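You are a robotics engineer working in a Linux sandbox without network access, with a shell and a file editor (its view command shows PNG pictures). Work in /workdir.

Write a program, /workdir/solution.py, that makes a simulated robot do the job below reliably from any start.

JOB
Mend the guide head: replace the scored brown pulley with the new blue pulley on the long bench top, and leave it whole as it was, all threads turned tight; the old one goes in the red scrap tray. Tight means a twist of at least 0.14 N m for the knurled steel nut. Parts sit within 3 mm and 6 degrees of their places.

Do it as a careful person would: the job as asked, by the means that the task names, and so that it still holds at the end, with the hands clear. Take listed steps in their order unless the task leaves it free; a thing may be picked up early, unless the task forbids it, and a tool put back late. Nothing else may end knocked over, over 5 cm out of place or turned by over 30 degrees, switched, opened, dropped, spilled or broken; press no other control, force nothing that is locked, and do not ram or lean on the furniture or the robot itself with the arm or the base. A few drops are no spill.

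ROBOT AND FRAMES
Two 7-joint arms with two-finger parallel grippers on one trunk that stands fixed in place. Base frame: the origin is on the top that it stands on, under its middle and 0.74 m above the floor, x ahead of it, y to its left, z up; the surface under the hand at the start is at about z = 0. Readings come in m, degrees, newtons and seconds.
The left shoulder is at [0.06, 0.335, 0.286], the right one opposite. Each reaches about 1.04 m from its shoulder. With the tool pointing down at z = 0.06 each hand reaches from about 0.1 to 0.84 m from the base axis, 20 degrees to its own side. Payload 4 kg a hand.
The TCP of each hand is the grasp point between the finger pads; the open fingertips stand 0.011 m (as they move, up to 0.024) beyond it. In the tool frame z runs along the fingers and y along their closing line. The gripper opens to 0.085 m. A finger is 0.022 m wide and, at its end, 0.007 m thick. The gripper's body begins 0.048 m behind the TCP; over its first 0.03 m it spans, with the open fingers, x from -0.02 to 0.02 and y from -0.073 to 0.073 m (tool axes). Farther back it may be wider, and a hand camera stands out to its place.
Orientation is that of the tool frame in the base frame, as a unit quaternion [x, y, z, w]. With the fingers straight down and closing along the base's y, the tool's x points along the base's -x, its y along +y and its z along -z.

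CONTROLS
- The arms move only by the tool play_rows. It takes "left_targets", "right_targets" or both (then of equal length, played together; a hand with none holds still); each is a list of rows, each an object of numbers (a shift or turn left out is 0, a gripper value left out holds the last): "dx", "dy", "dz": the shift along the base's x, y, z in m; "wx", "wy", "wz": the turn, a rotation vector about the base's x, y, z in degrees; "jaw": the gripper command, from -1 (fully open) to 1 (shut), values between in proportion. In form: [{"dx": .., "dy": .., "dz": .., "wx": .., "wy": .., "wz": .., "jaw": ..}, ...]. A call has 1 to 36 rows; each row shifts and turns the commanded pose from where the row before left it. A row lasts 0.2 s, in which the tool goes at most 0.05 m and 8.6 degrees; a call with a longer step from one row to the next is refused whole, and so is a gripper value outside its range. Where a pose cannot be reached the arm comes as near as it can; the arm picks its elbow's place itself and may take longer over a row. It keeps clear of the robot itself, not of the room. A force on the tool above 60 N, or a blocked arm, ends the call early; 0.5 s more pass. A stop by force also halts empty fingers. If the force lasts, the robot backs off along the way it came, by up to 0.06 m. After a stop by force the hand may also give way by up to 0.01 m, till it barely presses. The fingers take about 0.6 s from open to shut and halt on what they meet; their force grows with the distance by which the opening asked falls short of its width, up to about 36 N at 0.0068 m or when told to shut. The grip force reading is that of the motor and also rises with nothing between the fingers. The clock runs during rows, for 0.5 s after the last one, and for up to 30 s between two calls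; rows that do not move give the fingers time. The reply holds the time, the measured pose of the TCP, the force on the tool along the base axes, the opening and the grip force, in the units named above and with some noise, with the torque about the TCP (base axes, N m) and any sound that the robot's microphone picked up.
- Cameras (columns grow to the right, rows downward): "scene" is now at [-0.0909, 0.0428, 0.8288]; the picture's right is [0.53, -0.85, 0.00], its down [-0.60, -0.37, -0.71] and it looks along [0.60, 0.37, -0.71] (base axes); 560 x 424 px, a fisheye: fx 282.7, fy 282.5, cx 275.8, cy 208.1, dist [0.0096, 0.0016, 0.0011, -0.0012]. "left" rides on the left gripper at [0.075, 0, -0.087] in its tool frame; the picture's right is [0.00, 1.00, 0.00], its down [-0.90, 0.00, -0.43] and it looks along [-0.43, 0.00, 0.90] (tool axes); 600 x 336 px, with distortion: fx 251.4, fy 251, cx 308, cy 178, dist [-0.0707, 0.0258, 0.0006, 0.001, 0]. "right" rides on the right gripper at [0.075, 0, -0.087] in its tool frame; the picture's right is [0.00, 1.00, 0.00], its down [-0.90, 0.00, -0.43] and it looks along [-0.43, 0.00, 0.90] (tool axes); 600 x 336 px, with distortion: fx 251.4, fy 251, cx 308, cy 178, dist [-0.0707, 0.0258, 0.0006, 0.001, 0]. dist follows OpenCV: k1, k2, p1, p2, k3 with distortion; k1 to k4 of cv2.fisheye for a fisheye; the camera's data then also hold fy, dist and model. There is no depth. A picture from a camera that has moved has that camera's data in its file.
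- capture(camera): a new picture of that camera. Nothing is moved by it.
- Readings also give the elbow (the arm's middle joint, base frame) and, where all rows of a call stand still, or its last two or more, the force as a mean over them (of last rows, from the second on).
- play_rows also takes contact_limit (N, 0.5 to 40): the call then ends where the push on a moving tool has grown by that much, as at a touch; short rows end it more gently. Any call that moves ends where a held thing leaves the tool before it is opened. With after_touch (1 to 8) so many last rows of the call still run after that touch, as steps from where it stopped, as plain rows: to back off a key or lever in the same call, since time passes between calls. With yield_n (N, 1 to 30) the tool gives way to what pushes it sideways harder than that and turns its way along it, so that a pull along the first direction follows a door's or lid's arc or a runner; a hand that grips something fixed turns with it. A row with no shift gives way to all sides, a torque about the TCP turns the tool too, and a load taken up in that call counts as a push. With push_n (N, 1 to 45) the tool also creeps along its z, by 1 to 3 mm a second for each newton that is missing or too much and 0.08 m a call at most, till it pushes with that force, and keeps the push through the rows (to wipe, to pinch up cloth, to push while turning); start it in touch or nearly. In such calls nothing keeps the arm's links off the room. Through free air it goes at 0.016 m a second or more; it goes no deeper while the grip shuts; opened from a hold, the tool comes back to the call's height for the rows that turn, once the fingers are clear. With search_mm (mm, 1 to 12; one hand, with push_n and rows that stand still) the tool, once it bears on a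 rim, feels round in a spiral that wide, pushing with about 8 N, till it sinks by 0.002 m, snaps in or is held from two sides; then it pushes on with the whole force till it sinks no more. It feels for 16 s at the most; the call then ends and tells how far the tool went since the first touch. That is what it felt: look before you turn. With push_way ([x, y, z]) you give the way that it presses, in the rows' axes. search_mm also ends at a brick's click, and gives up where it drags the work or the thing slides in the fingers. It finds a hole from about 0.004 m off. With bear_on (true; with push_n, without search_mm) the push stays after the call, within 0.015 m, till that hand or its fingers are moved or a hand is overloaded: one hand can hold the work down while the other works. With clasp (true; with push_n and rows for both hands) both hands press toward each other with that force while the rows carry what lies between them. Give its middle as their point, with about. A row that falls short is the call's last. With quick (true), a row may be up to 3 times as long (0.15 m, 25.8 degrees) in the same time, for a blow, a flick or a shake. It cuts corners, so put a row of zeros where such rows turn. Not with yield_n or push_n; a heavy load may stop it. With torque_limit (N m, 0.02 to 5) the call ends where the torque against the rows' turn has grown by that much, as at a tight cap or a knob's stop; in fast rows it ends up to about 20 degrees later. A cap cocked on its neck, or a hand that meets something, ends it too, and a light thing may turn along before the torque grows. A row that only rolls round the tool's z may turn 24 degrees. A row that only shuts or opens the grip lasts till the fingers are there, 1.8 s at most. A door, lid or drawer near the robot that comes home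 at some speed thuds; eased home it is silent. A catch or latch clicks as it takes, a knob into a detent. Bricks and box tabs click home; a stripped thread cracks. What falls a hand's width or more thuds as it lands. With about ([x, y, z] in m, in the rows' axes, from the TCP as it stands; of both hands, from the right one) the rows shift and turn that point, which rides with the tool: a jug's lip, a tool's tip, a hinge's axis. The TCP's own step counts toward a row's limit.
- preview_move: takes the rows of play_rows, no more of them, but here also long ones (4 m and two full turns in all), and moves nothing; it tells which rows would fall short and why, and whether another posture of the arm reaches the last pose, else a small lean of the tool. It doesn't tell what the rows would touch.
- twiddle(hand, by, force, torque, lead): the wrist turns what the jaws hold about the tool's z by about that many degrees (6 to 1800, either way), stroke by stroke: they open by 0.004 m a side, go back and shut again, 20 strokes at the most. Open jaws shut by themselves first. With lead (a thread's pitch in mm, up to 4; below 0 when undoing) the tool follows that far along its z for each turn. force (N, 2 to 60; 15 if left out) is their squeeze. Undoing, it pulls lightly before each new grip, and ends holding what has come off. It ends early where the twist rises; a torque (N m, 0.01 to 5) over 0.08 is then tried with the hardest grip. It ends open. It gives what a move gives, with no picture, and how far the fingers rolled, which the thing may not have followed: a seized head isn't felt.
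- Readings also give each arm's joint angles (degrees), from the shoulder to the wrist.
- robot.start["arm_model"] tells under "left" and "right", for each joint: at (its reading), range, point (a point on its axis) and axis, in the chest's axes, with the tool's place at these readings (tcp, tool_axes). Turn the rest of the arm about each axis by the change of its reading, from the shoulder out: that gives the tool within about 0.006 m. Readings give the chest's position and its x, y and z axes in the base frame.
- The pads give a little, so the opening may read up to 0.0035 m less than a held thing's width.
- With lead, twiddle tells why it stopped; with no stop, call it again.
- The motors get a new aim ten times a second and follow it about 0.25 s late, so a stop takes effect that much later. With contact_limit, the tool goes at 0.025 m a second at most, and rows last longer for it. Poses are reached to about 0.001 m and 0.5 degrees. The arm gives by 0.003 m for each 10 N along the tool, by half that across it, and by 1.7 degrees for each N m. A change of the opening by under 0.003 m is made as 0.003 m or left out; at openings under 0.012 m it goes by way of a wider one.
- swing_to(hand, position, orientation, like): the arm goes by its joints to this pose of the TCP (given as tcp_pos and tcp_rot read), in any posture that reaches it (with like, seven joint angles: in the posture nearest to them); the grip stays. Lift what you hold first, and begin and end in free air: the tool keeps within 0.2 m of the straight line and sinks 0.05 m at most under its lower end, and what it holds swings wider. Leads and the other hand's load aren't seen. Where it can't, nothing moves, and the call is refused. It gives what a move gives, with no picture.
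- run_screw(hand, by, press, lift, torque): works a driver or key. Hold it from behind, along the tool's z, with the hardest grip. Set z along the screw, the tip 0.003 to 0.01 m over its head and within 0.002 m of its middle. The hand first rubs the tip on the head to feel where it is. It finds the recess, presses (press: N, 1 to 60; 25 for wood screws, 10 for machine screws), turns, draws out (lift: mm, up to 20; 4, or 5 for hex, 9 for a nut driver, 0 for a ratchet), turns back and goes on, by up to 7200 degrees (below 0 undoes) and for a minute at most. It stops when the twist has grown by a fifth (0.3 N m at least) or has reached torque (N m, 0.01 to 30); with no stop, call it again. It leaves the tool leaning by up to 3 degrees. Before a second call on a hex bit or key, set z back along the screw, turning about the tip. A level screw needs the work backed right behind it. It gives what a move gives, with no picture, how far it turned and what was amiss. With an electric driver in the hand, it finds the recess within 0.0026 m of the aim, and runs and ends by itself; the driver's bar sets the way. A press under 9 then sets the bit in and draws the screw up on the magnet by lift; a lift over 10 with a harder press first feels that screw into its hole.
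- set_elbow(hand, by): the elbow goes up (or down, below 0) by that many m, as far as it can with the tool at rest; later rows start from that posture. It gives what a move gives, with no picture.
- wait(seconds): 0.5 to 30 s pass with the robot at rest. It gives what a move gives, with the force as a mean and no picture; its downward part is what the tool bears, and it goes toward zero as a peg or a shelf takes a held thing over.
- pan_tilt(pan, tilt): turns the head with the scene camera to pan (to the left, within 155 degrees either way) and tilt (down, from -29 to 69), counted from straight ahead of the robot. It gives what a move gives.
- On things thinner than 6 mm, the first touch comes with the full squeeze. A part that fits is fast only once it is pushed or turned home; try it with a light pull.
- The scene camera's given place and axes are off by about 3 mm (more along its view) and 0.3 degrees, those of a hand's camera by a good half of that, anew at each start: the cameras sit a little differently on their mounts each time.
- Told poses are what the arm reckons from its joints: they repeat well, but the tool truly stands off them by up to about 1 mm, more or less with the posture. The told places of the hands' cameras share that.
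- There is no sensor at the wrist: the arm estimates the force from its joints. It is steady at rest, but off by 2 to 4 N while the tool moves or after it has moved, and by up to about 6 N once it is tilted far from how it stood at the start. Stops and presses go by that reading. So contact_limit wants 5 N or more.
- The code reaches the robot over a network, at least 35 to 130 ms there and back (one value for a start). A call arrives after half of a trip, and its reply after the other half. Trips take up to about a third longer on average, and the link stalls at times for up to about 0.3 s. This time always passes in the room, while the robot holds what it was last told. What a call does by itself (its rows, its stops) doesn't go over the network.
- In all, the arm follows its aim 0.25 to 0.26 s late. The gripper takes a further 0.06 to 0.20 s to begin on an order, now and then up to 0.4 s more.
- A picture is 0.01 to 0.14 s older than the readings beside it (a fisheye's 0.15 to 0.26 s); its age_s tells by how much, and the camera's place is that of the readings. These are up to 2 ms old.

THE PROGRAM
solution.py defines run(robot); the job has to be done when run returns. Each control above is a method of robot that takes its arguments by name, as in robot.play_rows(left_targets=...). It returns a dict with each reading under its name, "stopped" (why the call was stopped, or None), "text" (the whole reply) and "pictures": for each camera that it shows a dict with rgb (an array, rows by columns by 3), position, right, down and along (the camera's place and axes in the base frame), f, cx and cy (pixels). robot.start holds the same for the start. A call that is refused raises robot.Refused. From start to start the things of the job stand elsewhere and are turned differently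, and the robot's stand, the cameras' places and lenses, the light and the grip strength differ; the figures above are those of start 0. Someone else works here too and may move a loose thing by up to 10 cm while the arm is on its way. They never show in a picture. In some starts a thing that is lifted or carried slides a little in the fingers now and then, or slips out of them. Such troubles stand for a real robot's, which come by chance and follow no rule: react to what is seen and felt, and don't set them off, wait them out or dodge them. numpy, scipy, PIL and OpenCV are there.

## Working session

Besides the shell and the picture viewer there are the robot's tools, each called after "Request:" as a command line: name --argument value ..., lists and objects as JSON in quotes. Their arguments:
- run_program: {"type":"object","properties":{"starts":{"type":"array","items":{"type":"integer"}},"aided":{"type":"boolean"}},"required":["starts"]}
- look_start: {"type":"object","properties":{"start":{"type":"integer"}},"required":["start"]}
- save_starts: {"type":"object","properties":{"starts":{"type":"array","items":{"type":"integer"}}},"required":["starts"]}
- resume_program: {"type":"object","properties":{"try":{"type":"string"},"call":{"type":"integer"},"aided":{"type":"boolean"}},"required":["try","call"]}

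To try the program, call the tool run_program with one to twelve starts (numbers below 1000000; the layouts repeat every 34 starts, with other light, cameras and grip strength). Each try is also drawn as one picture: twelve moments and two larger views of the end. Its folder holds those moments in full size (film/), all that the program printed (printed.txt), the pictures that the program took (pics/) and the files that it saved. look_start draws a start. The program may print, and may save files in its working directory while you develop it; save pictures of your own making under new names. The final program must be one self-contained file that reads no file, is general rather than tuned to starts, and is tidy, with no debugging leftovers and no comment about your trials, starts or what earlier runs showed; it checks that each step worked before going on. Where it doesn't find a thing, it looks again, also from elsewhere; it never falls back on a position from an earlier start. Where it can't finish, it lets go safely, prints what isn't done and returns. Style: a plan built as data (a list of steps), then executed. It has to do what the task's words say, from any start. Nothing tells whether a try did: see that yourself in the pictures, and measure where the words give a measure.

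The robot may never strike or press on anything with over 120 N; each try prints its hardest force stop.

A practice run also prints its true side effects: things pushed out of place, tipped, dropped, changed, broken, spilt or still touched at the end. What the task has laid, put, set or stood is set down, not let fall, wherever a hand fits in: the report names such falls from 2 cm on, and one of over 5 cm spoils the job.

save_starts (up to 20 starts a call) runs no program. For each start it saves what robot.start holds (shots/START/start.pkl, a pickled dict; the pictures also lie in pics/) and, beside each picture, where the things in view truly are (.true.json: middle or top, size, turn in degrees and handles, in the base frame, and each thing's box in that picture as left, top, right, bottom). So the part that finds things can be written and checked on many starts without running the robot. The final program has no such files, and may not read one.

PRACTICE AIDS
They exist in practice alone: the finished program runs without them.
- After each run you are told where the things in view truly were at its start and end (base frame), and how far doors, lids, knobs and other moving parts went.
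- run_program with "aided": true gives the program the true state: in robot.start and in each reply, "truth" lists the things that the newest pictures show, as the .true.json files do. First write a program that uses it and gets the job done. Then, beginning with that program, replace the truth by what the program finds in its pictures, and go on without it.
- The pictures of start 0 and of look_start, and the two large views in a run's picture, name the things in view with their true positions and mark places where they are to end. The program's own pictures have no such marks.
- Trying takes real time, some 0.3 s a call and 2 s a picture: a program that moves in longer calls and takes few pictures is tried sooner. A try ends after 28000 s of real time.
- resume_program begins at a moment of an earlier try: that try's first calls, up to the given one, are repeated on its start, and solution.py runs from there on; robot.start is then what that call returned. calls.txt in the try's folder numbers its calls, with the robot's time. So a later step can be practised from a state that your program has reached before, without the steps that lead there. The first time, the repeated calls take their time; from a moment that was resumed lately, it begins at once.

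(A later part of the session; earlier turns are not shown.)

```bash
cd /workdir && cat src/c_view.py src/c_sight.py
```

```text
# ------------------------------------------------------------------------------- pictures

class View:
    """A picture from the hand camera, with its edges and the means to project into it."""

    def __init__(self, picture, opening, mount):
        self.picture, self.mount, self.colours = picture, mount, {}
        self.colour = cv2.GaussianBlur(picture['rgb'].astype(np.float32), (0, 0), 0.8)
        light = cv2.GaussianBlur(self.colour.mean(axis=2), (0, 0), 3)[..., None] + 25
        gx, gy = (cv2.Sobel(self.colour, -1, *d) / (8 * light) for d in ((1, 0), (0, 1)))
        self.edges = np.dstack([(a * b).mean(axis=2) for a, b in ((gx, gx), (gx, gy), (gy, gy))])
        self.free = np.zeros(light.shape[:2], np.float32)
        self.free[3:-3, 3:-3] = 1
        self.mask_fingers(opening)

    def mask_fingers(self, opening):
        """Strike out the pixels that show the gripper itself."""
        skin = hand_points(opening)
        skin = skin[(skin[:, 0] < 0.03) & (skin[:, 2] > -0.06) & (np.abs(skin[:, 1]) >= opening / 2)]
        lens_axes = np.array([[0, 1, 0], np.cross(GAZE, [0, 1, 0]), GAZE])
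        for side in (-1, 1):
            blank(self.free, self.through_lens((skin[skin[:, 1] * side > 0] - LENS) @ lens_axes.T), 6)

    @property
    def camera(self):
        """Place and axes of the camera, corrected by what is known of its mount."""
        told = np.array([self.picture[axis] for axis in ('right', 'down', 'along')], float)
        turn = Rotation.from_rotvec(self.mount[3:], degrees=True).as_matrix()
        return np.array(self.picture['position']) + self.mount[:3] @ told, turn @ told

    def through_lens(self, seen):
        p = self.picture
        k1, k2, p1, p2, k3 = p['dist']
        depth = np.maximum(seen[..., 2], 0.005)
        x, y = seen[..., 0] / depth, seen[..., 1] / depth
        r2 = np.minimum(x * x + y * y, 2.5)
        scale = 1 + r2 * (k1 + r2 * (k2 + r2 * k3))
        x, y = (x * scale + 2 * p1 * x * y + p2 * (r2 + 2 * x * x),
                y * scale + 2 * p2 * x * y + p1 * (r2 + 2 * y * y))
        return np.stack([p['f'] * x + p['cx'], p['fy'] * y + p['cy']], axis=-1)

    def pixels(self, points):
        place, axes = self.camera
        return self.through_lens((points - place) @ axes.T)

    def rays(self, pixels):
        p = self.picture
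        matrix = np.array([[p['f'], 0, p['cx']], [0, p['fy'], p['cy']], [0, 0, 1]])
        flat = cv2.undistortPoints(pixels.reshape(-1, 1, 2), matrix, np.array(p['dist'], float))
        return unit(np.column_stack([flat[:, 0], np.ones(len(flat))]) @ self.camera[1])

    def sees(self, points, solids):
        """Which of the points are in the picture with none of the solids before them."""
        seen = sample(self.free, self.pixels(points)) > 0.9
        toward = unit(self.camera[0] - points[seen])[:, None]
        steps = np.r_[0.0015, 0.004:0.1:0.007, 0.11:0.26:0.03][:, None]
        if seen.any():
            line_of_sight = points[seen][:, None] + steps * toward
            seen[seen] = distances(solids, line_of_sight, 0.0).min(axis=1) > -0.0004
        return seen

    def edge_strength(self, pixels, normals):
        """How strong the edges are that run across these normals."""
        xx, xy, yy = np.moveaxis(sample(self.edges, pixels), -1, 0)
        nx, ny = normals[..., 0], normals[..., 1]
        across = np.maximum(xx * nx * nx + 2 * xy * nx * ny + yy * ny * ny, 0)
        return np.maximum(np.sqrt(across) - np.sqrt(np.maximum(xx + yy - across, 0)), 0)

    def likeness(self, colour):
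        """For each pixel, from 0 to 1, how much it looks like that colour."""
        if colour not in self.colours:
            tone = np.log(self.colour + 12)
            red, green, blue = np.moveaxis(tone - np.median(tone[self.free > 0], axis=0), -1, 0)
            value = {'blue': blue - red - 0.25,
                     'yellow': green - blue - np.maximum(red - green - 0.3, 0) * 2 - 0.2,
                     'brown': np.minimum(green - blue, 2 * (red - green)) - 0.15,
                     'red': red - np.maximum(green, blue) - 0.25,
                     'black': np.minimum(-1.6 * green - 0.4, 1 - 5 * np.abs(blue - red - 0.07)),
                     'steel': 8 * np.sqrt(self.edges[..., 0] + self.edges[..., 2]) - 0.05
                     - np.maximum(np.abs(blue - red) - 0.15, 0) * 2}[colour]
            self.colours[colour] = np.clip(value / 0.4, 0, 1).astype(np.float32)
        return self.colours[colour]


def blank(image, pixels, margin):
    """Clear the patch of an image that these pixels span."""
    hull = cv2.convexHull(np.clip(np.round(pixels), -5000, 5000).astype(np.int32))
    cv2.fillConvexPoly(image, hull, 0)
    cv2.polylines(image, [hull], True, 0, 2 * margin)


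def sample(image, pixels):
    flat = pixels.reshape(-1, 2).astype(np.float32)
    padded = np.vstack([flat, np.zeros((1024 - len(flat) % 1024, 2), np.float32)])
    values = cv2.remap(image, padded.reshape(-1, 1024, 2), None, cv2.INTER_LINEAR)
    return values.reshape(len(padded), -1)[:len(flat)].reshape(pixels.shape[:-1] + image.shape[2:])


class Drawing:
    """The lines of a thing that can show in a picture, as points in its own frame.

    Each point has the direction of its line and the normals of the two faces that meet
    there. A crease shows if either faces the camera, a round wall where only one does.
    """

    def __init__(self, parts, tops_only):
        self.solids, rows = [], []
        for kind, centre in parts:
            spacing, black = 0.0025 if kind.length < 0.03 else 0.005, kind.colour == 'black'
            tiers = [tier.moved(centre, np.eye(3)) for tier in kind.tiers]
            self.solids += tiers
            for tier in tiers:
                for point, normal in zip(*tier.outline(spacing)):
                    run, rise = np.cross(UP, normal), UP * (tier.height - kind.bevel)
                    rows.append((point + rise, run, UP, normal, not black))
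                    if black or not tops_only:
                        rows.append((point, run, -UP, normal, not black))
                    if not (kind.oblong or tops_only):
                        half = run * spacing / tier.width
                        rows += [(point + rise * share, UP, normal - half, normal + half, False)
                                 for share in (0.2, 0.5, 0.8)]
            for face, circles in ((UP, kind.upper), (-UP, kind.lower)):
                for offset, diameter in () if black else circles:
                    middle = centre + face * (kind.height / 2 - kind.bevel) + [offset, 0, 0]
                    circle = disc(middle, diameter, 0)
                    rows += [(point, np.cross(UP, normal), face, face, True)
                             for point, normal in zip(*circle.outline(0.0018))]
        self.points, self.runs, self.first, self.second, self.crease = map(np.array, zip(*rows))

    def showing(self, view, centre, axes):
        """Which points the thing itself lets the camera see."""
        toward = unit((view.camera[0] - centre) @ axes - self.points)
        first, second = (self.first * toward).sum(axis=1), (self.second * toward).sum(axis=1)
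        shows = np.where(self.crease, np.maximum(first, second) > 0.1, first * second < 0)
        if len(self.solids) > 1:
            steps = np.r_[0.0015, 0.004:0.08:0.005][:, None]
            line_of_sight = self.points[shows][:, None] + steps * toward[shows][:, None]
            shows[shows] = distances(self.solids, line_of_sight, 0.0).min(axis=1) > -0.0004
        return shows

    def lines(self, view, centre, axes, others=None):
        """The points that show, in its own frame, and their lines' normals in the picture."""
        shows = self.showing(view, centre, axes)
        if others is not None:
            shows[shows] = view.sees(centre + self.points[shows] @ axes.T, others)
        placed = centre + self.points[shows] @ axes.T
        run = view.pixels(placed + 0.001 * self.runs[shows] @ axes.T) - view.pixels(placed)
        return self.points[shows], unit(run[:, ::-1] * [1, -1])

    def match(self, views, centres, axes, others=None):
        """For each centre, the summed evidence of the pictures' edges for this drawing."""
        total = np.zeros(len(centres))
        for view in views:
            points, normals = self.lines(view, centres.mean(axis=0), axes, others)
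            pixels = view.pixels(centres[:, None] + points @ axes.T)
            strength = view.edge_strength(pixels, normals)
            total += (sample(view.free, pixels) * (strength / (strength + 0.02) - 0.4)).sum(axis=1)
        return total


@lru_cache(maxsize=None)
def drawing_of(kind, tops_only=False):
    return Drawing([(kind, np.zeros(3))], tops_only)


def nearest_edges(view, pixels, normals, reach):
    """The edge pixel that is met along each normal, and how far it can be trusted."""
    steps = np.arange(-reach, reach + 0.1, 0.5)
    strength = view.edge_strength(pixels[:, None] + steps[:, None] * normals[:, None], normals[:, None])
    peaks = np.zeros_like(strength)
    before, middle, after = strength[:, :-2], strength[:, 1:-1], strength[:, 2:]
    peaks[:, 1:-1] = middle * ((middle >= before) & (middle > after))
    best = np.clip((peaks * np.exp(-(steps / reach) ** 2)).argmax(axis=1), 1, len(steps) - 2)
    rows = np.arange(len(best))
    a, b, c = (strength[rows, best + k] for k in (-1, 0, 1))
    offset = steps[best] + 0.5 * np.clip((a - c) / (2 * (a - 2 * b + c) - 1e-9), -0.5, 0.5)
    return pixels + offset[:, None] * normals, peaks[rows, best] / (peaks[rows, best] + 0.04)


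def fit(drawing, views, place, start, spread, others=(), reaches=(3, 2, 2), slides=None):
    """Adjust the numbers that `place` turns into a centre and axes till the drawing lies
    on the pictures' edges. Returns them and the share of its points that found an edge."""
    numbers = np.array(start, float)
    for reach in reaches:
        centre, axes = place(numbers)
        found = []
        for view, slide in zip(views, slides or [0] * len(views)):
            points, normals = drawing.lines(view, centre, axes, others)
            pixels = view.pixels(centre + points @ axes.T) + slide
            found.append((view, points, normals, *nearest_edges(view, pixels, normals, reach)))
        slides = None

        def misses(numbers):
            centre, axes = place(numbers)
            return np.concatenate(
                [((view.pixels(centre + points @ axes.T) - edge) * normals).sum(axis=1) * trust
                 for view, points, normals, edge, trust in found] + [(numbers - start) / spread])

        numbers = least_squares(misses, numbers, loss='soft_l1', f_scale=0.3, x_scale=spread,
                                max_nfev=12).x
    trust = np.concatenate([item[-1] for item in found])
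    good = (trust > 0.25) & (np.abs(misses(numbers)[:len(trust)]) < trust)
    return numbers, good.sum() / max(len(trust), 20)


# ------------------------------------------------------------------------- finding things

# How freely a part is shifted and turned to fit the pictures.
LEVEL = (0.005, 0.005, 1e-6, 1e-3, 1e-3, 5)
RESTING = (0.005, 0.005, 0.0005, 1e-3, 1e-3, 5)
PROPPED = (0.003, 0.003, 0.002, 5, 5, 5)
OVERLAP = 0.0045        # how far two things may seem to reach into each other


def ground_grid(middle, radius, step):
    span = np.arange(-radius, radius + step / 2, step)
    return level(middle) + np.dstack([*np.meshgrid(span, span), np.zeros((len(span),) * 2)])


def offsets(radius, step, heights=(0.0,)):
    span = np.arange(-radius, radius + step / 2, step)
    return np.array(list(product(span, span, heights)))


def candidates(views, kind, middle, radius, heights, solids=(), known=()):
    """Places where the views agree on a patch like this kind of part, the likeliest first."""
    grid, found = ground_grid(middle, radius + 2 * kind.width, 0.003), []
    maps = [view.likeness(kind.colour) * view.free for view in views]
    for (view, likeness), solid in product(zip(views, maps), known):
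        blank(likeness, view.pixels(solid.rims(0.006)), 2)
    for z in heights:
        votes = [sample(likeness, view.pixels(grid + z * UP)) for view, likeness in zip(views, maps)]
        votes = np.array([blur(vote, kind.width / 0.009) - blur(vote, kind.width / 0.003) for vote in votes])
        votes = np.sqrt(np.maximum(votes, 0))
        total = votes.sum(axis=0)
        peaks = (total == cv2.dilate(total, np.ones((5, 5)))) & (total > 0.2)
        points = grid[peaks] + z * UP
        room, away = distances(solids, points, 0.06), np.linalg.norm(grid[peaks] - level(middle), axis=1)
        shown = np.array([view.sees(points, solids) for view in views])
        worth = (votes[:, peaks] * shown).sum(axis=0) / (shown.sum(axis=0) + 1)
        borne = (room < kind.height + 0.002) | (z == heights[0])
        kept = borne & (worth > 0.08) & (away < radius)
        found += zip((worth / (1 + 2 * (away / radius) ** 2))[kept], points[kept])
    places = []
    for _, point in sorted(found, key=lambda item: -item[0]):
        if all(apart(point, other) > 0.018 for other in places):
            places.append(point)
    return places


def blur(image, sigma):
    return cv2.GaussianBlur(image, (0, 0), sigma, borderType=cv2.BORDER_CONSTANT)


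def head_drawing():
    model = Bench()
    model.put_head(np.zeros(3), 0.0)
    return Drawing([(replace(part.kind, upper=(), lower=()), part.centre)
                    for part in model.those('fitted') if part.kind is not SPACER], True)


def find_head(views, middle):
    """The centre and yaw of the head, known by its cap and what lies round that; or None."""
    drawing, tries = head_drawing(), []
    for cap in candidates(views, CAP, middle, 0.4, [CAP.seat + CAP.height])[:12]:
        centres = level(cap) + offsets(0.006, 0.002)
        for yaw in range(0, 180, 3):
            evidence = drawing.match(views, centres, about_z(yaw))
            tries.append((evidence.max(), [*centres[evidence.argmax(), :2], yaw]))
    if not tries:
        return None
    best, share = fit(drawing, views, lambda n: (level(n), about_z(n[2])),
                      max(tries, key=lambda item: item[0])[1], np.array([0.01, 0.01, 5]))
    outward = bearing(level(best) - SHOULDER)
    return (level(best), outward + wrap(best[2] - outward, 180)) if share > 0.5 else None


def measure_head(views, centre, yaw, mount):
    """Fit the head's place and the camera's mount together; the mount is changed in place."""
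    def place(numbers):
        mount[:] = numbers[3:]
        return level(numbers), about_z(numbers[2])

    drawing, slides, shifts = head_drawing(), [], offsets(14, 1)[:, None, :2]
    for view in views:
        points, normals = drawing.lines(view, centre, about_z(yaw), [])
        strength = view.edge_strength(view.pixels(centre + points @ about_z(yaw).T) + shifts, normals)
        slides.append(shifts[(strength / (strength + 0.04)).sum(axis=1).argmax()])
    spread = np.array([0.01, 0.01, 2, 0.002, 0.002, 0.003, 0.2, 0.2, 0.2])
    numbers, share = fit(drawing, views, place, [*centre[:2], yaw, 0, 0, 0, 0, 0, 0], spread,
                         reaches=(5, 3, 2, 2), slides=slides)
    return (place(numbers)[0], numbers[2]) if share > 0.5 else None


def stereo_points(first, second):
    """Points in space from corners that are followed between two views."""
    a, b = (view.colour.mean(axis=2).astype(np.uint8) for view in (first, second))
    corners = cv2.goodFeaturesToTrack(a, 900, 0.01, 4, mask=first.free.astype(np.uint8))
    ray = first.rays(corners)
    guess = second.pixels(first.camera[0] + ray * (0.1 - first.camera[0][2]) / ray[:, 2:])
    moved = cv2.calcOpticalFlowPyrLK(
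        a, b, corners, np.ascontiguousarray(guess[:, None], np.float32),
        winSize=(13, 13), maxLevel=2, flags=cv2.OPTFLOW_USE_INITIAL_FLOW)[0]
    other, base = second.rays(moved), second.camera[0] - first.camera[0]
    normal = np.cross(ray, other)
    depth = (np.cross(base, other) * normal).sum(axis=1) / ((normal * normal).sum(axis=1) + 1e-12)
    points = first.camera[0] + ray * depth[:, None]
    miss = np.linalg.norm(second.pixels(points) - moved[:, 0], axis=1)
    return points[(miss < 0.8) & (sample(second.free, moved[:, 0]) > 0.9)]


def find_leaflet(pairs, centre):
    """A wedge that surely holds the leaflet, from the print on its leaning face; or None."""
    points = np.vstack([stereo_points(*pair) for pair in pairs]) - centre
    points = points[(points[:, 2] > 0.02) & (points[:, 2] < LEAFLET_SIZE[2])
                    & (np.hypot(points[:, 0], points[:, 1]) < 0.6)]
    inside = np.zeros(len(points), bool)
    for yaw in range(0, 360, 2):
        foot = points @ about_z(yaw)[:, 1] - LEAFLET_SLOPE * points[:, 2]
        near = (np.abs(foot[:, None] - foot) < 0.004) & (foot[:, None] > 0)
        if near.any() and near.sum(axis=1).max() > inside.sum():
            inside, best = near[near.sum(axis=1).argmax()], yaw
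    if inside.sum() < 25:
        return None
    face = points[inside]
    best, foot = least_squares(
        lambda n: face @ about_z(n[0])[:, 1] - LEAFLET_SLOPE * face[:, 2] - n[1],
        [best, 0.1], loss='soft_l1', f_scale=0.002).x
    along = np.sort(face @ about_z(best)[:, 0])
    along = max(np.split(along, np.flatnonzero(np.diff(along) > 0.1) + 1), key=len)
    length, depth, height = LEAFLET_SIZE
    middle = centre + about_z(best) @ [(along[1] + along[-2]) / 2, foot + depth / 2, 0]
    length = max(2 * length - (along[-2] - along[1]), length + 0.04)
    return Solid(middle, length, depth, height, about_z(best), slope=LEAFLET_SLOPE)


def find_tray(views, middle):
    """The red tray, or None."""
    grid, (length, width, height) = ground_grid(middle, 0.45, 0.003), TRAY_SIZE
    votes = np.zeros(grid.shape[:2], np.float32)
    for view in views:
        red, ends = view.likeness('red'), [view.pixels(grid + z * UP) for z in (0.005, height)]
        shown = np.minimum(*(sample(view.free, end) for end in ends))
        votes += shown * (2 * np.minimum(*(sample(red, end) for end in ends)) - 1)
    best = (0.25, None)
    for yaw in range(0, 180, 3):
        shape = Solid(np.zeros(3), length, width, 1.0, about_z(yaw), 0.01)
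        inside = shape.distance(ground_grid(np.zeros(3), 0.09, 0.003) + UP / 2) < 0
        fullness = cv2.filter2D(np.clip(votes, -1, 1), -1, inside / np.float32(inside.sum()))
        if fullness.max() > best[0]:
            foot = grid[fullness > fullness.max() - 0.01].mean(axis=0)
            best = (fullness.max(), Solid(foot, length, width, height, about_z(yaw)))
    return best[1]


def attitudes(kind, anyhow):
    """Ways a part may lie: as it rests on a flat top, or tilted anyhow."""
    if kind.oblong:
        tilts, rolls = ((0, 12, -12, 24, -24), (0, 30, -30, 60, -60, 90)) if anyhow else ((0,), (0, 90))
        return [Rotation.from_euler('ZYX', angles, degrees=True).as_matrix()
                for angles in product(range(0, 180, 6 if anyhow else 3), tilts, rolls)]
    tilts = range(0, 181, 18) if anyhow else (0, 90, 180) + ((49,) if kind.collar else ())
    return [about_z(yaw) @ about_y(tilt) for tilt in tilts if tilt <= 90 or not kind.reversible
            for yaw in np.linspace(0, 360, int(20 * np.sin(np.radians(tilt))) + 1, endpoint=False)]


@dataclass(frozen=True, eq=False)
class Reading:
    """One way to read some views as a part."""
    centre: np.ndarray
    axes: np.ndarray
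    share: float            # of its lines that lie on edges
    fill: float             # how much of it has the right colour
    evidence: float

    @property
    def credible(self):
        return self.share > 0.52 and self.fill > 0.5


def fill_of(kind, views, centres, axes):
    """For each centre, how much of the part would have its colour. Steel takes any."""
    if kind.colour == 'steel':
        return np.ones(len(centres))
    pixels = [view.pixels(centres[:, None] + kind.core @ axes.T) for view in views]
    shown = np.hstack([sample(view.free, at) for view, at in zip(views, pixels)])
    like = np.hstack([sample(view.likeness(kind.colour), at) for view, at in zip(views, pixels)])
    return (shown * like).sum(axis=1) / (shown.sum(axis=1) + 1)


def read_as(kind, centre, axes, views, solids, freedom, tops_only=False):
    """Read the views as a part that lies about like this.

    `freedom` tells how far it may shift along the base's axes and turn about them.
    """
    def place(numbers):
        return numbers[:3], Rotation.from_rotvec(numbers[3:], degrees=True).as_matrix() @ axes

    drawing = drawing_of(kind, tops_only)
    numbers, share = fit(drawing, views, place, [*centre, 0, 0, 0], np.array(freedom), solids)
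    centre, axes = place(numbers)
    return Reading(centre, axes, share, fill_of(kind, views, centre[None], axes)[0],
                   drawing.match(views, centre[None], axes, solids)[0])


def read_again(part, view, solids, radius):
    """Read a view as a part that has at most slid a little from where it was."""
    kind, upright = part.kind, part.tilt < 1
    drawing, centres = drawing_of(kind, upright), part.centre + offsets(radius, 0.0007)
    turns = (0,) if upright and not kind.oblong else (0, -2, 2, -4, 4)
    tries = [(drawing.match([view], centres, about_z(turn) @ part.axes, solids), turn) for turn in turns]
    evidence, turn = max(tries, key=lambda item: item[0].max())
    return read_as(kind, centres[evidence.argmax()], about_z(turn) @ part.axes, [view], solids, LEVEL, upright)


def rough_readings(kind, views, near, solids, anyhow):
    """The centre and axes of the best place for each attitude, the best first."""
    drawing, options, tries = drawing_of(kind), [], []
    reach, step = (0.006, 0.003) if kind.oblong else (0.25 * kind.width + 0.006, 0.002)
    shifts = offsets(reach, step, np.arange(-0.012, 0.007, 0.003) if anyhow else [0])
    slides = np.arange(-0.075, 0.076, 0.005) if kind.oblong else np.zeros(1)
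    for axes in attitudes(kind, anyhow):
        middle = near if anyhow else level(near, kind.extent(axes, -UP))
        centres = (middle + shifts + slides[:, None, None] * axes[:, 0]).reshape(-1, 3)
        if fill_of(kind, views, middle + slides[:, None] * axes[:, 0], axes).max() > 0.3:
            options.append((fill_of(kind, views, centres, axes), centres, axes))
    enough = 0.75 * max((fills.max() for fills, _, _ in options), default=0)
    for fills, centres, axes in options:
        if fills.max() >= enough:
            centres = centres[fills >= enough]
            evidence = drawing.match(views, centres, axes, solids)
            tries.append((evidence.max(), centres[evidence.argmax()], axes))
    return [item[1:] for item in sorted(tries, key=lambda item: -item[0])]


def identify(part, views, near, bench):
    """The part as the views show it near that place, borne by something; or None."""
    kind, solids = part.kind, bench.everything()
    resting = rough_readings(kind, views, near, solids, False)[:6]
    if apart(near, bench.seat_of(part)) < kind.length:
        resting.append((bench.rest_of(part), bench.axes))
    propped = rough_readings(kind, views, near, solids, True)[:8]
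    rated = []
    for weight, ways, freedom in ((1.0, resting, RESTING), (0.85, propped, PROPPED)):
        for way in ways:
            reading = read_as(kind, *way, views, solids, freedom)
            placed = replace(part, centre=reading.centre, axes=reading.axes)
            if (reading.credible and reading.evidence > 20
                    and placed.gap_to(solids) < 0.005 and placed.gap_to(bench.fixed()) > -OVERLAP):
                rated.append((reading.evidence * reading.share * reading.fill * weight, placed))
    return max(rated, key=lambda item: item[0], default=(0, None))[1]
```

```bash
cd /workdir && cat src/d_hand.py
```

```text
# ------------------------------------------------------------------- moving and handling

HOVER = 0.07            # how far above a grip the hand waits and looks
PLAY = 0.014            # how much wider than a part the fingers open
DRAG = 0.04             # how far a part is drawn out of a tight place
YAWS = np.arange(-345.0, 30.0, 15.0)
LEANS = range(-45, 61, 5)
NUDGES = np.array([reach * about_z(angle)[:, 0]
                   for reach in (0.003, 0.006, 0.011) for angle in range(0, 360, 45)])


@dataclass(frozen=True, eq=False)
class Grip:
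    pose: Pose
    width: float            # of the part between the fingers
    rest: float             # the lean at which to set the part down again
    tilt: float             # how far from upright it will then be
    plain: bool = True      # whether it holds an upright part squarely by its middle


def grip_on(part, yaw, lean):
    """The grip that closes on a part's middle, with the fingertips just off its support."""
    kind, closing = part.kind, about_z(yaw)[:, 1]
    width = kind.extent(part.axes, closing) + kind.extent(part.axes, -closing)
    toe = kind.toe if part.tilt < 1 else 0.002
    depth = min(kind.extent(part.axes, -UP) - toe, 0.012)
    tip, slant = fingertip(width), np.radians(lean)
    height = tip * np.cos(slant) + 0.011 * abs(np.sin(slant)) - depth
    pose = Pose(part.centre + about_z(yaw) @ [(tip - 0.007) * np.sin(slant), 0, height], yaw, lean)
    ahead, aside, up = part.axes[:, 2] @ about_z(yaw)
    upright = lean - np.degrees(np.arctan2(ahead, up))
    rests = [(abs(wrap(turn, 180 if kind.reversible else 360)), abs(upright + turn), upright + turn)
             for turn in range(-180, 181, 180 if kind.oblong else 90)
             if LEANS[0] <= upright + turn <= LEANS[-1] and abs(aside) < (0.7 if kind.oblong else 0.1)]
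    tilt, _, rest = min(rests, default=(200, 0, lean))
    return Grip(pose, width, rest, tilt, part.tilt < 1)


class Hand:
    """The left hand with what it holds: plans its way among the known things."""

    def __init__(self, arm, bench):
        self.arm, self.bench = arm, bench
        self.part, self.grip = None, None
        self.hold = None        # the held part's centre and axes in the tool frame
        self.mishaps = []       # poses that did not work out

    def load_at(self, pose):
        """Centre and axes of the held part in this pose of the tool."""
        return pose.at + pose.axes @ self.hold[0], pose.axes @ self.hold[1]

    def pose_for(self, centre, yaw):
        """The pose that brings the held part to `centre`, the right way up."""
        pose = Pose(centre, yaw, self.grip.rest)
        return pose.shifted(-pose.axes @ self.hold[0])

    def load_points(self, pose):
        centre, axes = self.load_at(pose)
        return centre + self.part.kind.skin @ axes.T

    # -- room and routes

    def room(self, poses, opening, solids):
        """The least clearance of the hand and its load in these poses."""
        skin = hand_points(round(opening, 3))
        points = [pose.at + skin @ pose.axes.T for pose in poses]
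        points += [self.load_points(pose) for pose in poses if self.part]
        return distances(solids, np.vstack(points), 0.02).min()

    def hazard(self, pose, opening, solids):
        """What the tightness of going down into this pose costs; None if it cannot be done."""
        way = [pose.raised(up) for up in (0, 0.02, 0.045, HOVER)]
        if not (way[0].in_reach() and way[-1].in_reach()):
            return None
        skin = hand_points(round(opening, 3))
        points = np.vstack([step.at + skin @ step.axes.T for step in way])
        margins = np.tile(np.where(skin[:, 2] > -0.02, 0.0005, 0.003), len(way))
        gaps = distances(solids, points, 0.02) - margins
        if gaps.min() < 0:
            return None
        cost = sum(6.0 for other in self.mishaps if np.linalg.norm(other.at - pose.at) < 0.02
                   and abs(other.yaw - pose.yaw) < 25 and abs(other.lean - pose.lean) < 12)
        near = gaps < 0.011
        if near.any():
            nudged = distances(solids, points[near] + NUDGES[:, None], 0.02)
            cost += 12 * (nudged < margins[near]).any(axis=1).mean()
        return cost

    def route(self, goal, opening):
        """A low, clear way to the goal, or None."""
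        start, solids = self.arm.pose, self.bench.everything()
        least = min(0.005, self.room([start], opening, solids), self.room([goal], opening, solids))
        if not goal.in_reach(170):
            return None

        @lru_cache(maxsize=None)
        def legs(lift, bulge, hang):
            height = max(start.at[2], goal.at[2], min(start.at[2], goal.at[2]) + lift)
            a, b = (replace(pose, at=level(pose.at, height)) for pose in (start, goal))
            across = (between(a, a.hanging) + between(a.hanging, b.hanging, bulge)
                      + between(b.hanging, b)) if hang else between(a, b, bulge)
            return line(start, a, 0.03), across, line(b, goal, 0.03)

        def tightness(detour):
            up, across, down = legs(*detour)
            if not all(pose.in_reach(170) for pose in across[2:-1]):
                return None
            room = self.room(up + down, opening, solids)
            if room > least - 0.001:
                fine = [step for pair in zip(up[-1:] + across, across) for step in line(*pair, 0.016)]
                room = self.room(fine, opening, solids)
            return 30 * max(0.011 - room, 0) if room > least - 0.001 else None

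        leaning = max(abs(start.lean), abs(goal.lean)) > 3
        detours = product((0, 0.03, 0.06, 0.1, 0.16, 0.23, 0.3), (0, 0.04, -0.04, 0.09),
                          (False, True) if leaning else (False,))
        options = [(d[0] + abs(d[1]) / 2 + 0.04 * d[2], d) for d in detours]
        ways = (sum(legs(*detour), []) for detour in best_first(options, tightness))
        return next(filter(self.arm.can_follow, islice(ways, 6)), None)

    def go(self, goal, opening=None):
        """Go to the goal if there is a way to it, and tell whether there was."""
        way = self.route(goal, self.arm.opening if opening is None else opening)
        if way is None:
            return False
        stopped = self.arm.play(way, opening)
        self.check_hold()
        if stopped or np.linalg.norm(self.arm.at - goal.at) > 0.005:
            self.mishaps.append(goal.raised(-HOVER))
            self.arm.resume()
            raise Trouble(f'the arm did not get through ({stopped})')
        self.arm.settle()
        return True

    def approach(self, poses, above):
        """Go above the first of the poses that there is a way to, and return that pose."""
        for pose in islice(poses, 8):
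            if self.go(pose.raised(above)):
                return pose
        raise Trouble('there is no clear way for the arm')

    def reach_for(self, part, grips):
        """Hover, with the fingers open, over the first of the grips that there is a way to."""
        for grip in islice(grips, 8):
            if self.go(grip.pose.raised(HOVER), grip.width + PLAY):
                return grip
        if part.state == 'loose':
            self.drag(part)
        raise Trouble(f'there is no room to take the {part.name}')

    # -- taking hold

    def grips(self, part, leans=LEANS, ceiling=np.inf):
        """The ways to take a part that there is room for, the best first.

        Grips that hold it upright at one of the given leans are preferred.
        """
        kind, liked = part.kind, self.bench.yaw - 180
        square = bearing(part.axes[:, 0 if kind.oblong else 2]) + np.arange(-540, 181, 90)
        yaws = YAWS if part.tilt < 1 or part.tilt > 179 else np.r_[square, YAWS[::2]]
        shifts = [(0, 0)] + [(ahead, up) for ahead in (0, 1, -1) for up in (0, 0.003, 0.006)
                             if (ahead or up) and up < kind.extent(part.axes, -UP) - 0.002]
        options = []
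        for yaw, slant in product(square[::2] if kind.oblong else yaws, LEANS):
            if not Pose(part.centre, yaw, slant).in_reach(160):
                continue
            grip = grip_on(part, yaw, slant)
            if kind.oblong and grip.tilt > 0:
                continue
            cost = ((abs(slant) + abs(grip.rest)) / 10 + grip.tilt / 6 + abs(yaw - liked) / 200
                    + 8 * (grip.plain and slant not in leans))
            options += [(cost + (10 + 3 * abs(ahead) + 800 * up if ahead or up else 0), (grip, ahead, up))
                        for ahead, up in shifts]

        def shifted(grip, ahead, up):
            shift = about_z(grip.pose.yaw) @ [ahead * (0.03 if kind.oblong else 0.006), 0, up]
            return replace(grip, pose=grip.pose.shifted(shift), plain=grip.plain and not shift.any())

        solids = self.bench.everything(part)
        ranked = best_first([option for option in options if option[0] < ceiling],
                            lambda way: self.hazard(shifted(*way).pose, way[0].width + PLAY, solids))
        return (shifted(*way) for way in ranked)

    def drag(self, part):
        """Draw a part that cannot be gripped toward free room, with the fingertips on its top."""
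        arm, solids = self.arm, self.bench.everything(part)
        around = [solid for solid in solids if solid is not BENCH_TOP]
        skin = part.centre + part.kind.skin @ part.axes.T
        top, options = skin[skin[:, 2] > skin[:, 2].max() - 0.002].mean(axis=0), []
        for angle in range(0, 360, 20):
            way = about_z(angle)[:, 0]
            gaps = [replace(part, centre=part.centre + far * way + 0.003 * UP).gap_to(around)
                    for far in np.linspace(0, DRAG, 5)]
            cost = 200 * (min(gaps[0], 0.003) - min(gaps) - gaps[-1])
            cost += 2 * part.kind.oblong * abs(way @ part.axes[:, 0])
            for yaw, lean in product(YAWS[::2], (0, 15, -15, 30, -30, 45)):
                pose = Pose(top, yaw, lean)
                pose = pose.shifted(-pose.axes @ [-0.011 * np.sign(lean), 0, fingertip(0)])
                options.append((cost + abs(lean) / 15, (pose, DRAG * way)))

        def hazards(option):
            costs = [self.hazard(option[0].shifted(shift), 0.0, solids) for shift in (0, option[1])]
            return None if None in costs else sum(costs)

        for pose, shift in islice(best_first(options, hazards), 8):
            if self.go(pose.raised(0.03), 0.0):
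                if arm.move(pose.raised(-0.006), 0.003, contact_limit=5):
                    arm.move(arm.pose.raised(-0.002))
                    arm.move(arm.pose.shifted(shift), 0.004, contact_limit=15)
                arm.move(arm.pose.raised(HOVER))
                self.mishaps.append(pose)
                part.centre = part.centre + shift
                break
        part.state = 'lost'

    def close_on(self, part, grip):
        """Go down on a part and shut the fingers on it."""
        self.arm.move(grip.pose.raised(0.04))
        touched = self.arm.move(grip.pose, 0.005, contact_limit=8)
        if touched and self.arm.at[2] > grip.pose.at[2] + 0.003:
            failure = 'met something above'
        elif self.arm.set_jaws(0.0) < 0.005:
            failure = 'did not find'
        elif grip.plain and abs(self.arm.opening - grip.width + 0.0005) > 0.003:
            failure = 'did not close squarely on'
        else:
            return
        self.mishaps.append(grip.pose)
        part.state = 'lost' if part.state == 'loose' else part.state
        raise Trouble(f'the fingers {failure} the {part.name}')

    def take_up(self, part, grip):
        """Count the part as held in this grip, and lift it straight up till it is clear."""
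        pose, righted = self.arm.pose, Pose(np.zeros(3), 0.0, grip.rest).axes.T
        self.part, self.grip, part.state = part, grip, 'held'
        self.hold = ((part.centre - pose.at) @ pose.axes * [1, 0, 1],
                     righted if grip.tilt == 0 else pose.axes.T @ part.axes)
        self.lift_clear()

    def lift_clear(self):
        points, solids = self.load_points(self.arm.pose), self.bench.everything()
        rises = max(0.04 - points[:, 2].min(), 0.0) + np.arange(0, 0.1, 0.005)
        rise = next((up for up in rises if distances(solids, points + up * UP).min() > 0.011), rises[-1])
        stopped = self.arm.move(self.arm.pose.raised(rise), 0.008)
        self.check_hold()
        if stopped:
            part = self.part
            self.let_go('lost')
            raise Trouble(f'the {part.name} is stuck')

    def check_hold(self):
        """Notice a part that has left the fingers."""
        if self.part and (self.arm.opening < 0.005 or 'left the tool' in (self.arm.reply['stopped'] or '')):
            part, self.part = self.part, None
            part.state, part.centre = 'lost', self.load_at(self.arm.pose)[0]
            raise Trouble(f'the {part.name} slipped out of the fingers')

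    # -- setting down

    def lower_to(self, pose, limit):
        """Lower the held part till it bears; returns how far above the pose that was, or None."""
        touched = self.arm.move(pose.raised(-0.006), 0.003, contact_limit=limit)
        self.check_hold()
        return self.arm.at[2] - pose.at[2] if touched else None

    def let_go(self, state):
        """Open the fingers and rise off the part."""
        self.part.centre, self.part.axes = self.load_at(self.arm.pose)
        self.part.state, self.part = state, None
        self.withdraw()

    def withdraw(self):
        pose = self.arm.pose
        opening = self.arm.opening + PLAY * (self.arm.read('gripper_force') > 10)
        self.arm.play(line(pose, pose.raised(HOVER), 0.015), opening)
        self.arm.settle()

    def parking_poses(self):
        """Poses that stand the held part on free bench, where it can be taken up again."""
        bench, part, grip = self.bench, self.part, self.grip
        solids = bench.everything()
        around = [solid for solid in solids if solid is not BENCH_TOP]
        others = bench.solids_of(bench.those('loose'))
        options = []
        for yaw in bench.yaw - 180 + np.array([0, 45, -45, 90, -90, 135, -135, -180]):
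            pose = self.pose_for(np.zeros(3), yaw)
            tips = pose.at + hand_points(round(grip.width + PLAY, 3)) @ pose.axes.T
            pose = pose.raised(-min(self.load_points(pose)[:, 2].min(), tips[:, 2].min()))
            for along, across in product(np.arange(-0.3, 0.31, 0.02), np.arange(-0.16, 0.17, 0.02)):
                spot = bench.on_head(along, across)
                cost = 10 * apart(spot, bench.centre) + 5 * apart(spot, self.arm.at)
                options.append((cost + abs(yaw - bench.yaw + 180) / 400, pose.shifted(spot)))

        def crowding(pose):
            if not pose.in_reach(135, 0.01) or any(apart(pose.at, bad.at) < 0.04 for bad in self.mishaps):
                return None
            points = self.load_points(pose)
            if distances(around, points).min() < 0.03 or distances(others, points).min() < 0.045:
                return None
            cost = self.hazard(pose.raised(0.003), grip.width + PLAY, solids)
            if cost is None or grip.tilt == 0:
                upright = replace(pose.raised(0.003), lean=0.0)
                again = self.hazard(upright, grip.width + PLAY, solids)
                return cost + again if None not in (cost, again) and upright.in_reach(135, 0.01) else None
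            centre, axes = self.load_at(pose)
            parked = replace(part, centre=level(centre, part.kind.extent(axes, -UP)), axes=axes)
            return cost if next(self.grips(parked, ceiling=12 + 15 * (parked.tilt > 135)), None) else None

        return best_first(options, crowding)

    def park(self):
        """Set the held part down on the bench. Unless it was held squarely it has to be found anew."""
        part, grip = self.part, self.grip
        pose = self.approach(self.parking_poses(), 0.04)
        self.arm.move(pose.raised(0.015), 0.01, contact_limit=8)
        self.check_hold()
        above = self.lower_to(pose, 5)
        if above is None or above > 0.008:
            self.mishaps.append(pose)
            raise Trouble(f'the {part.name} found no bare bench to stand on')
        self.let_go('loose' if grip.plain else 'lost')
        part.centre, part.axes = level(part.centre, part.kind.height / 2), about_z(bearing(part.axes[:, 0]))
```

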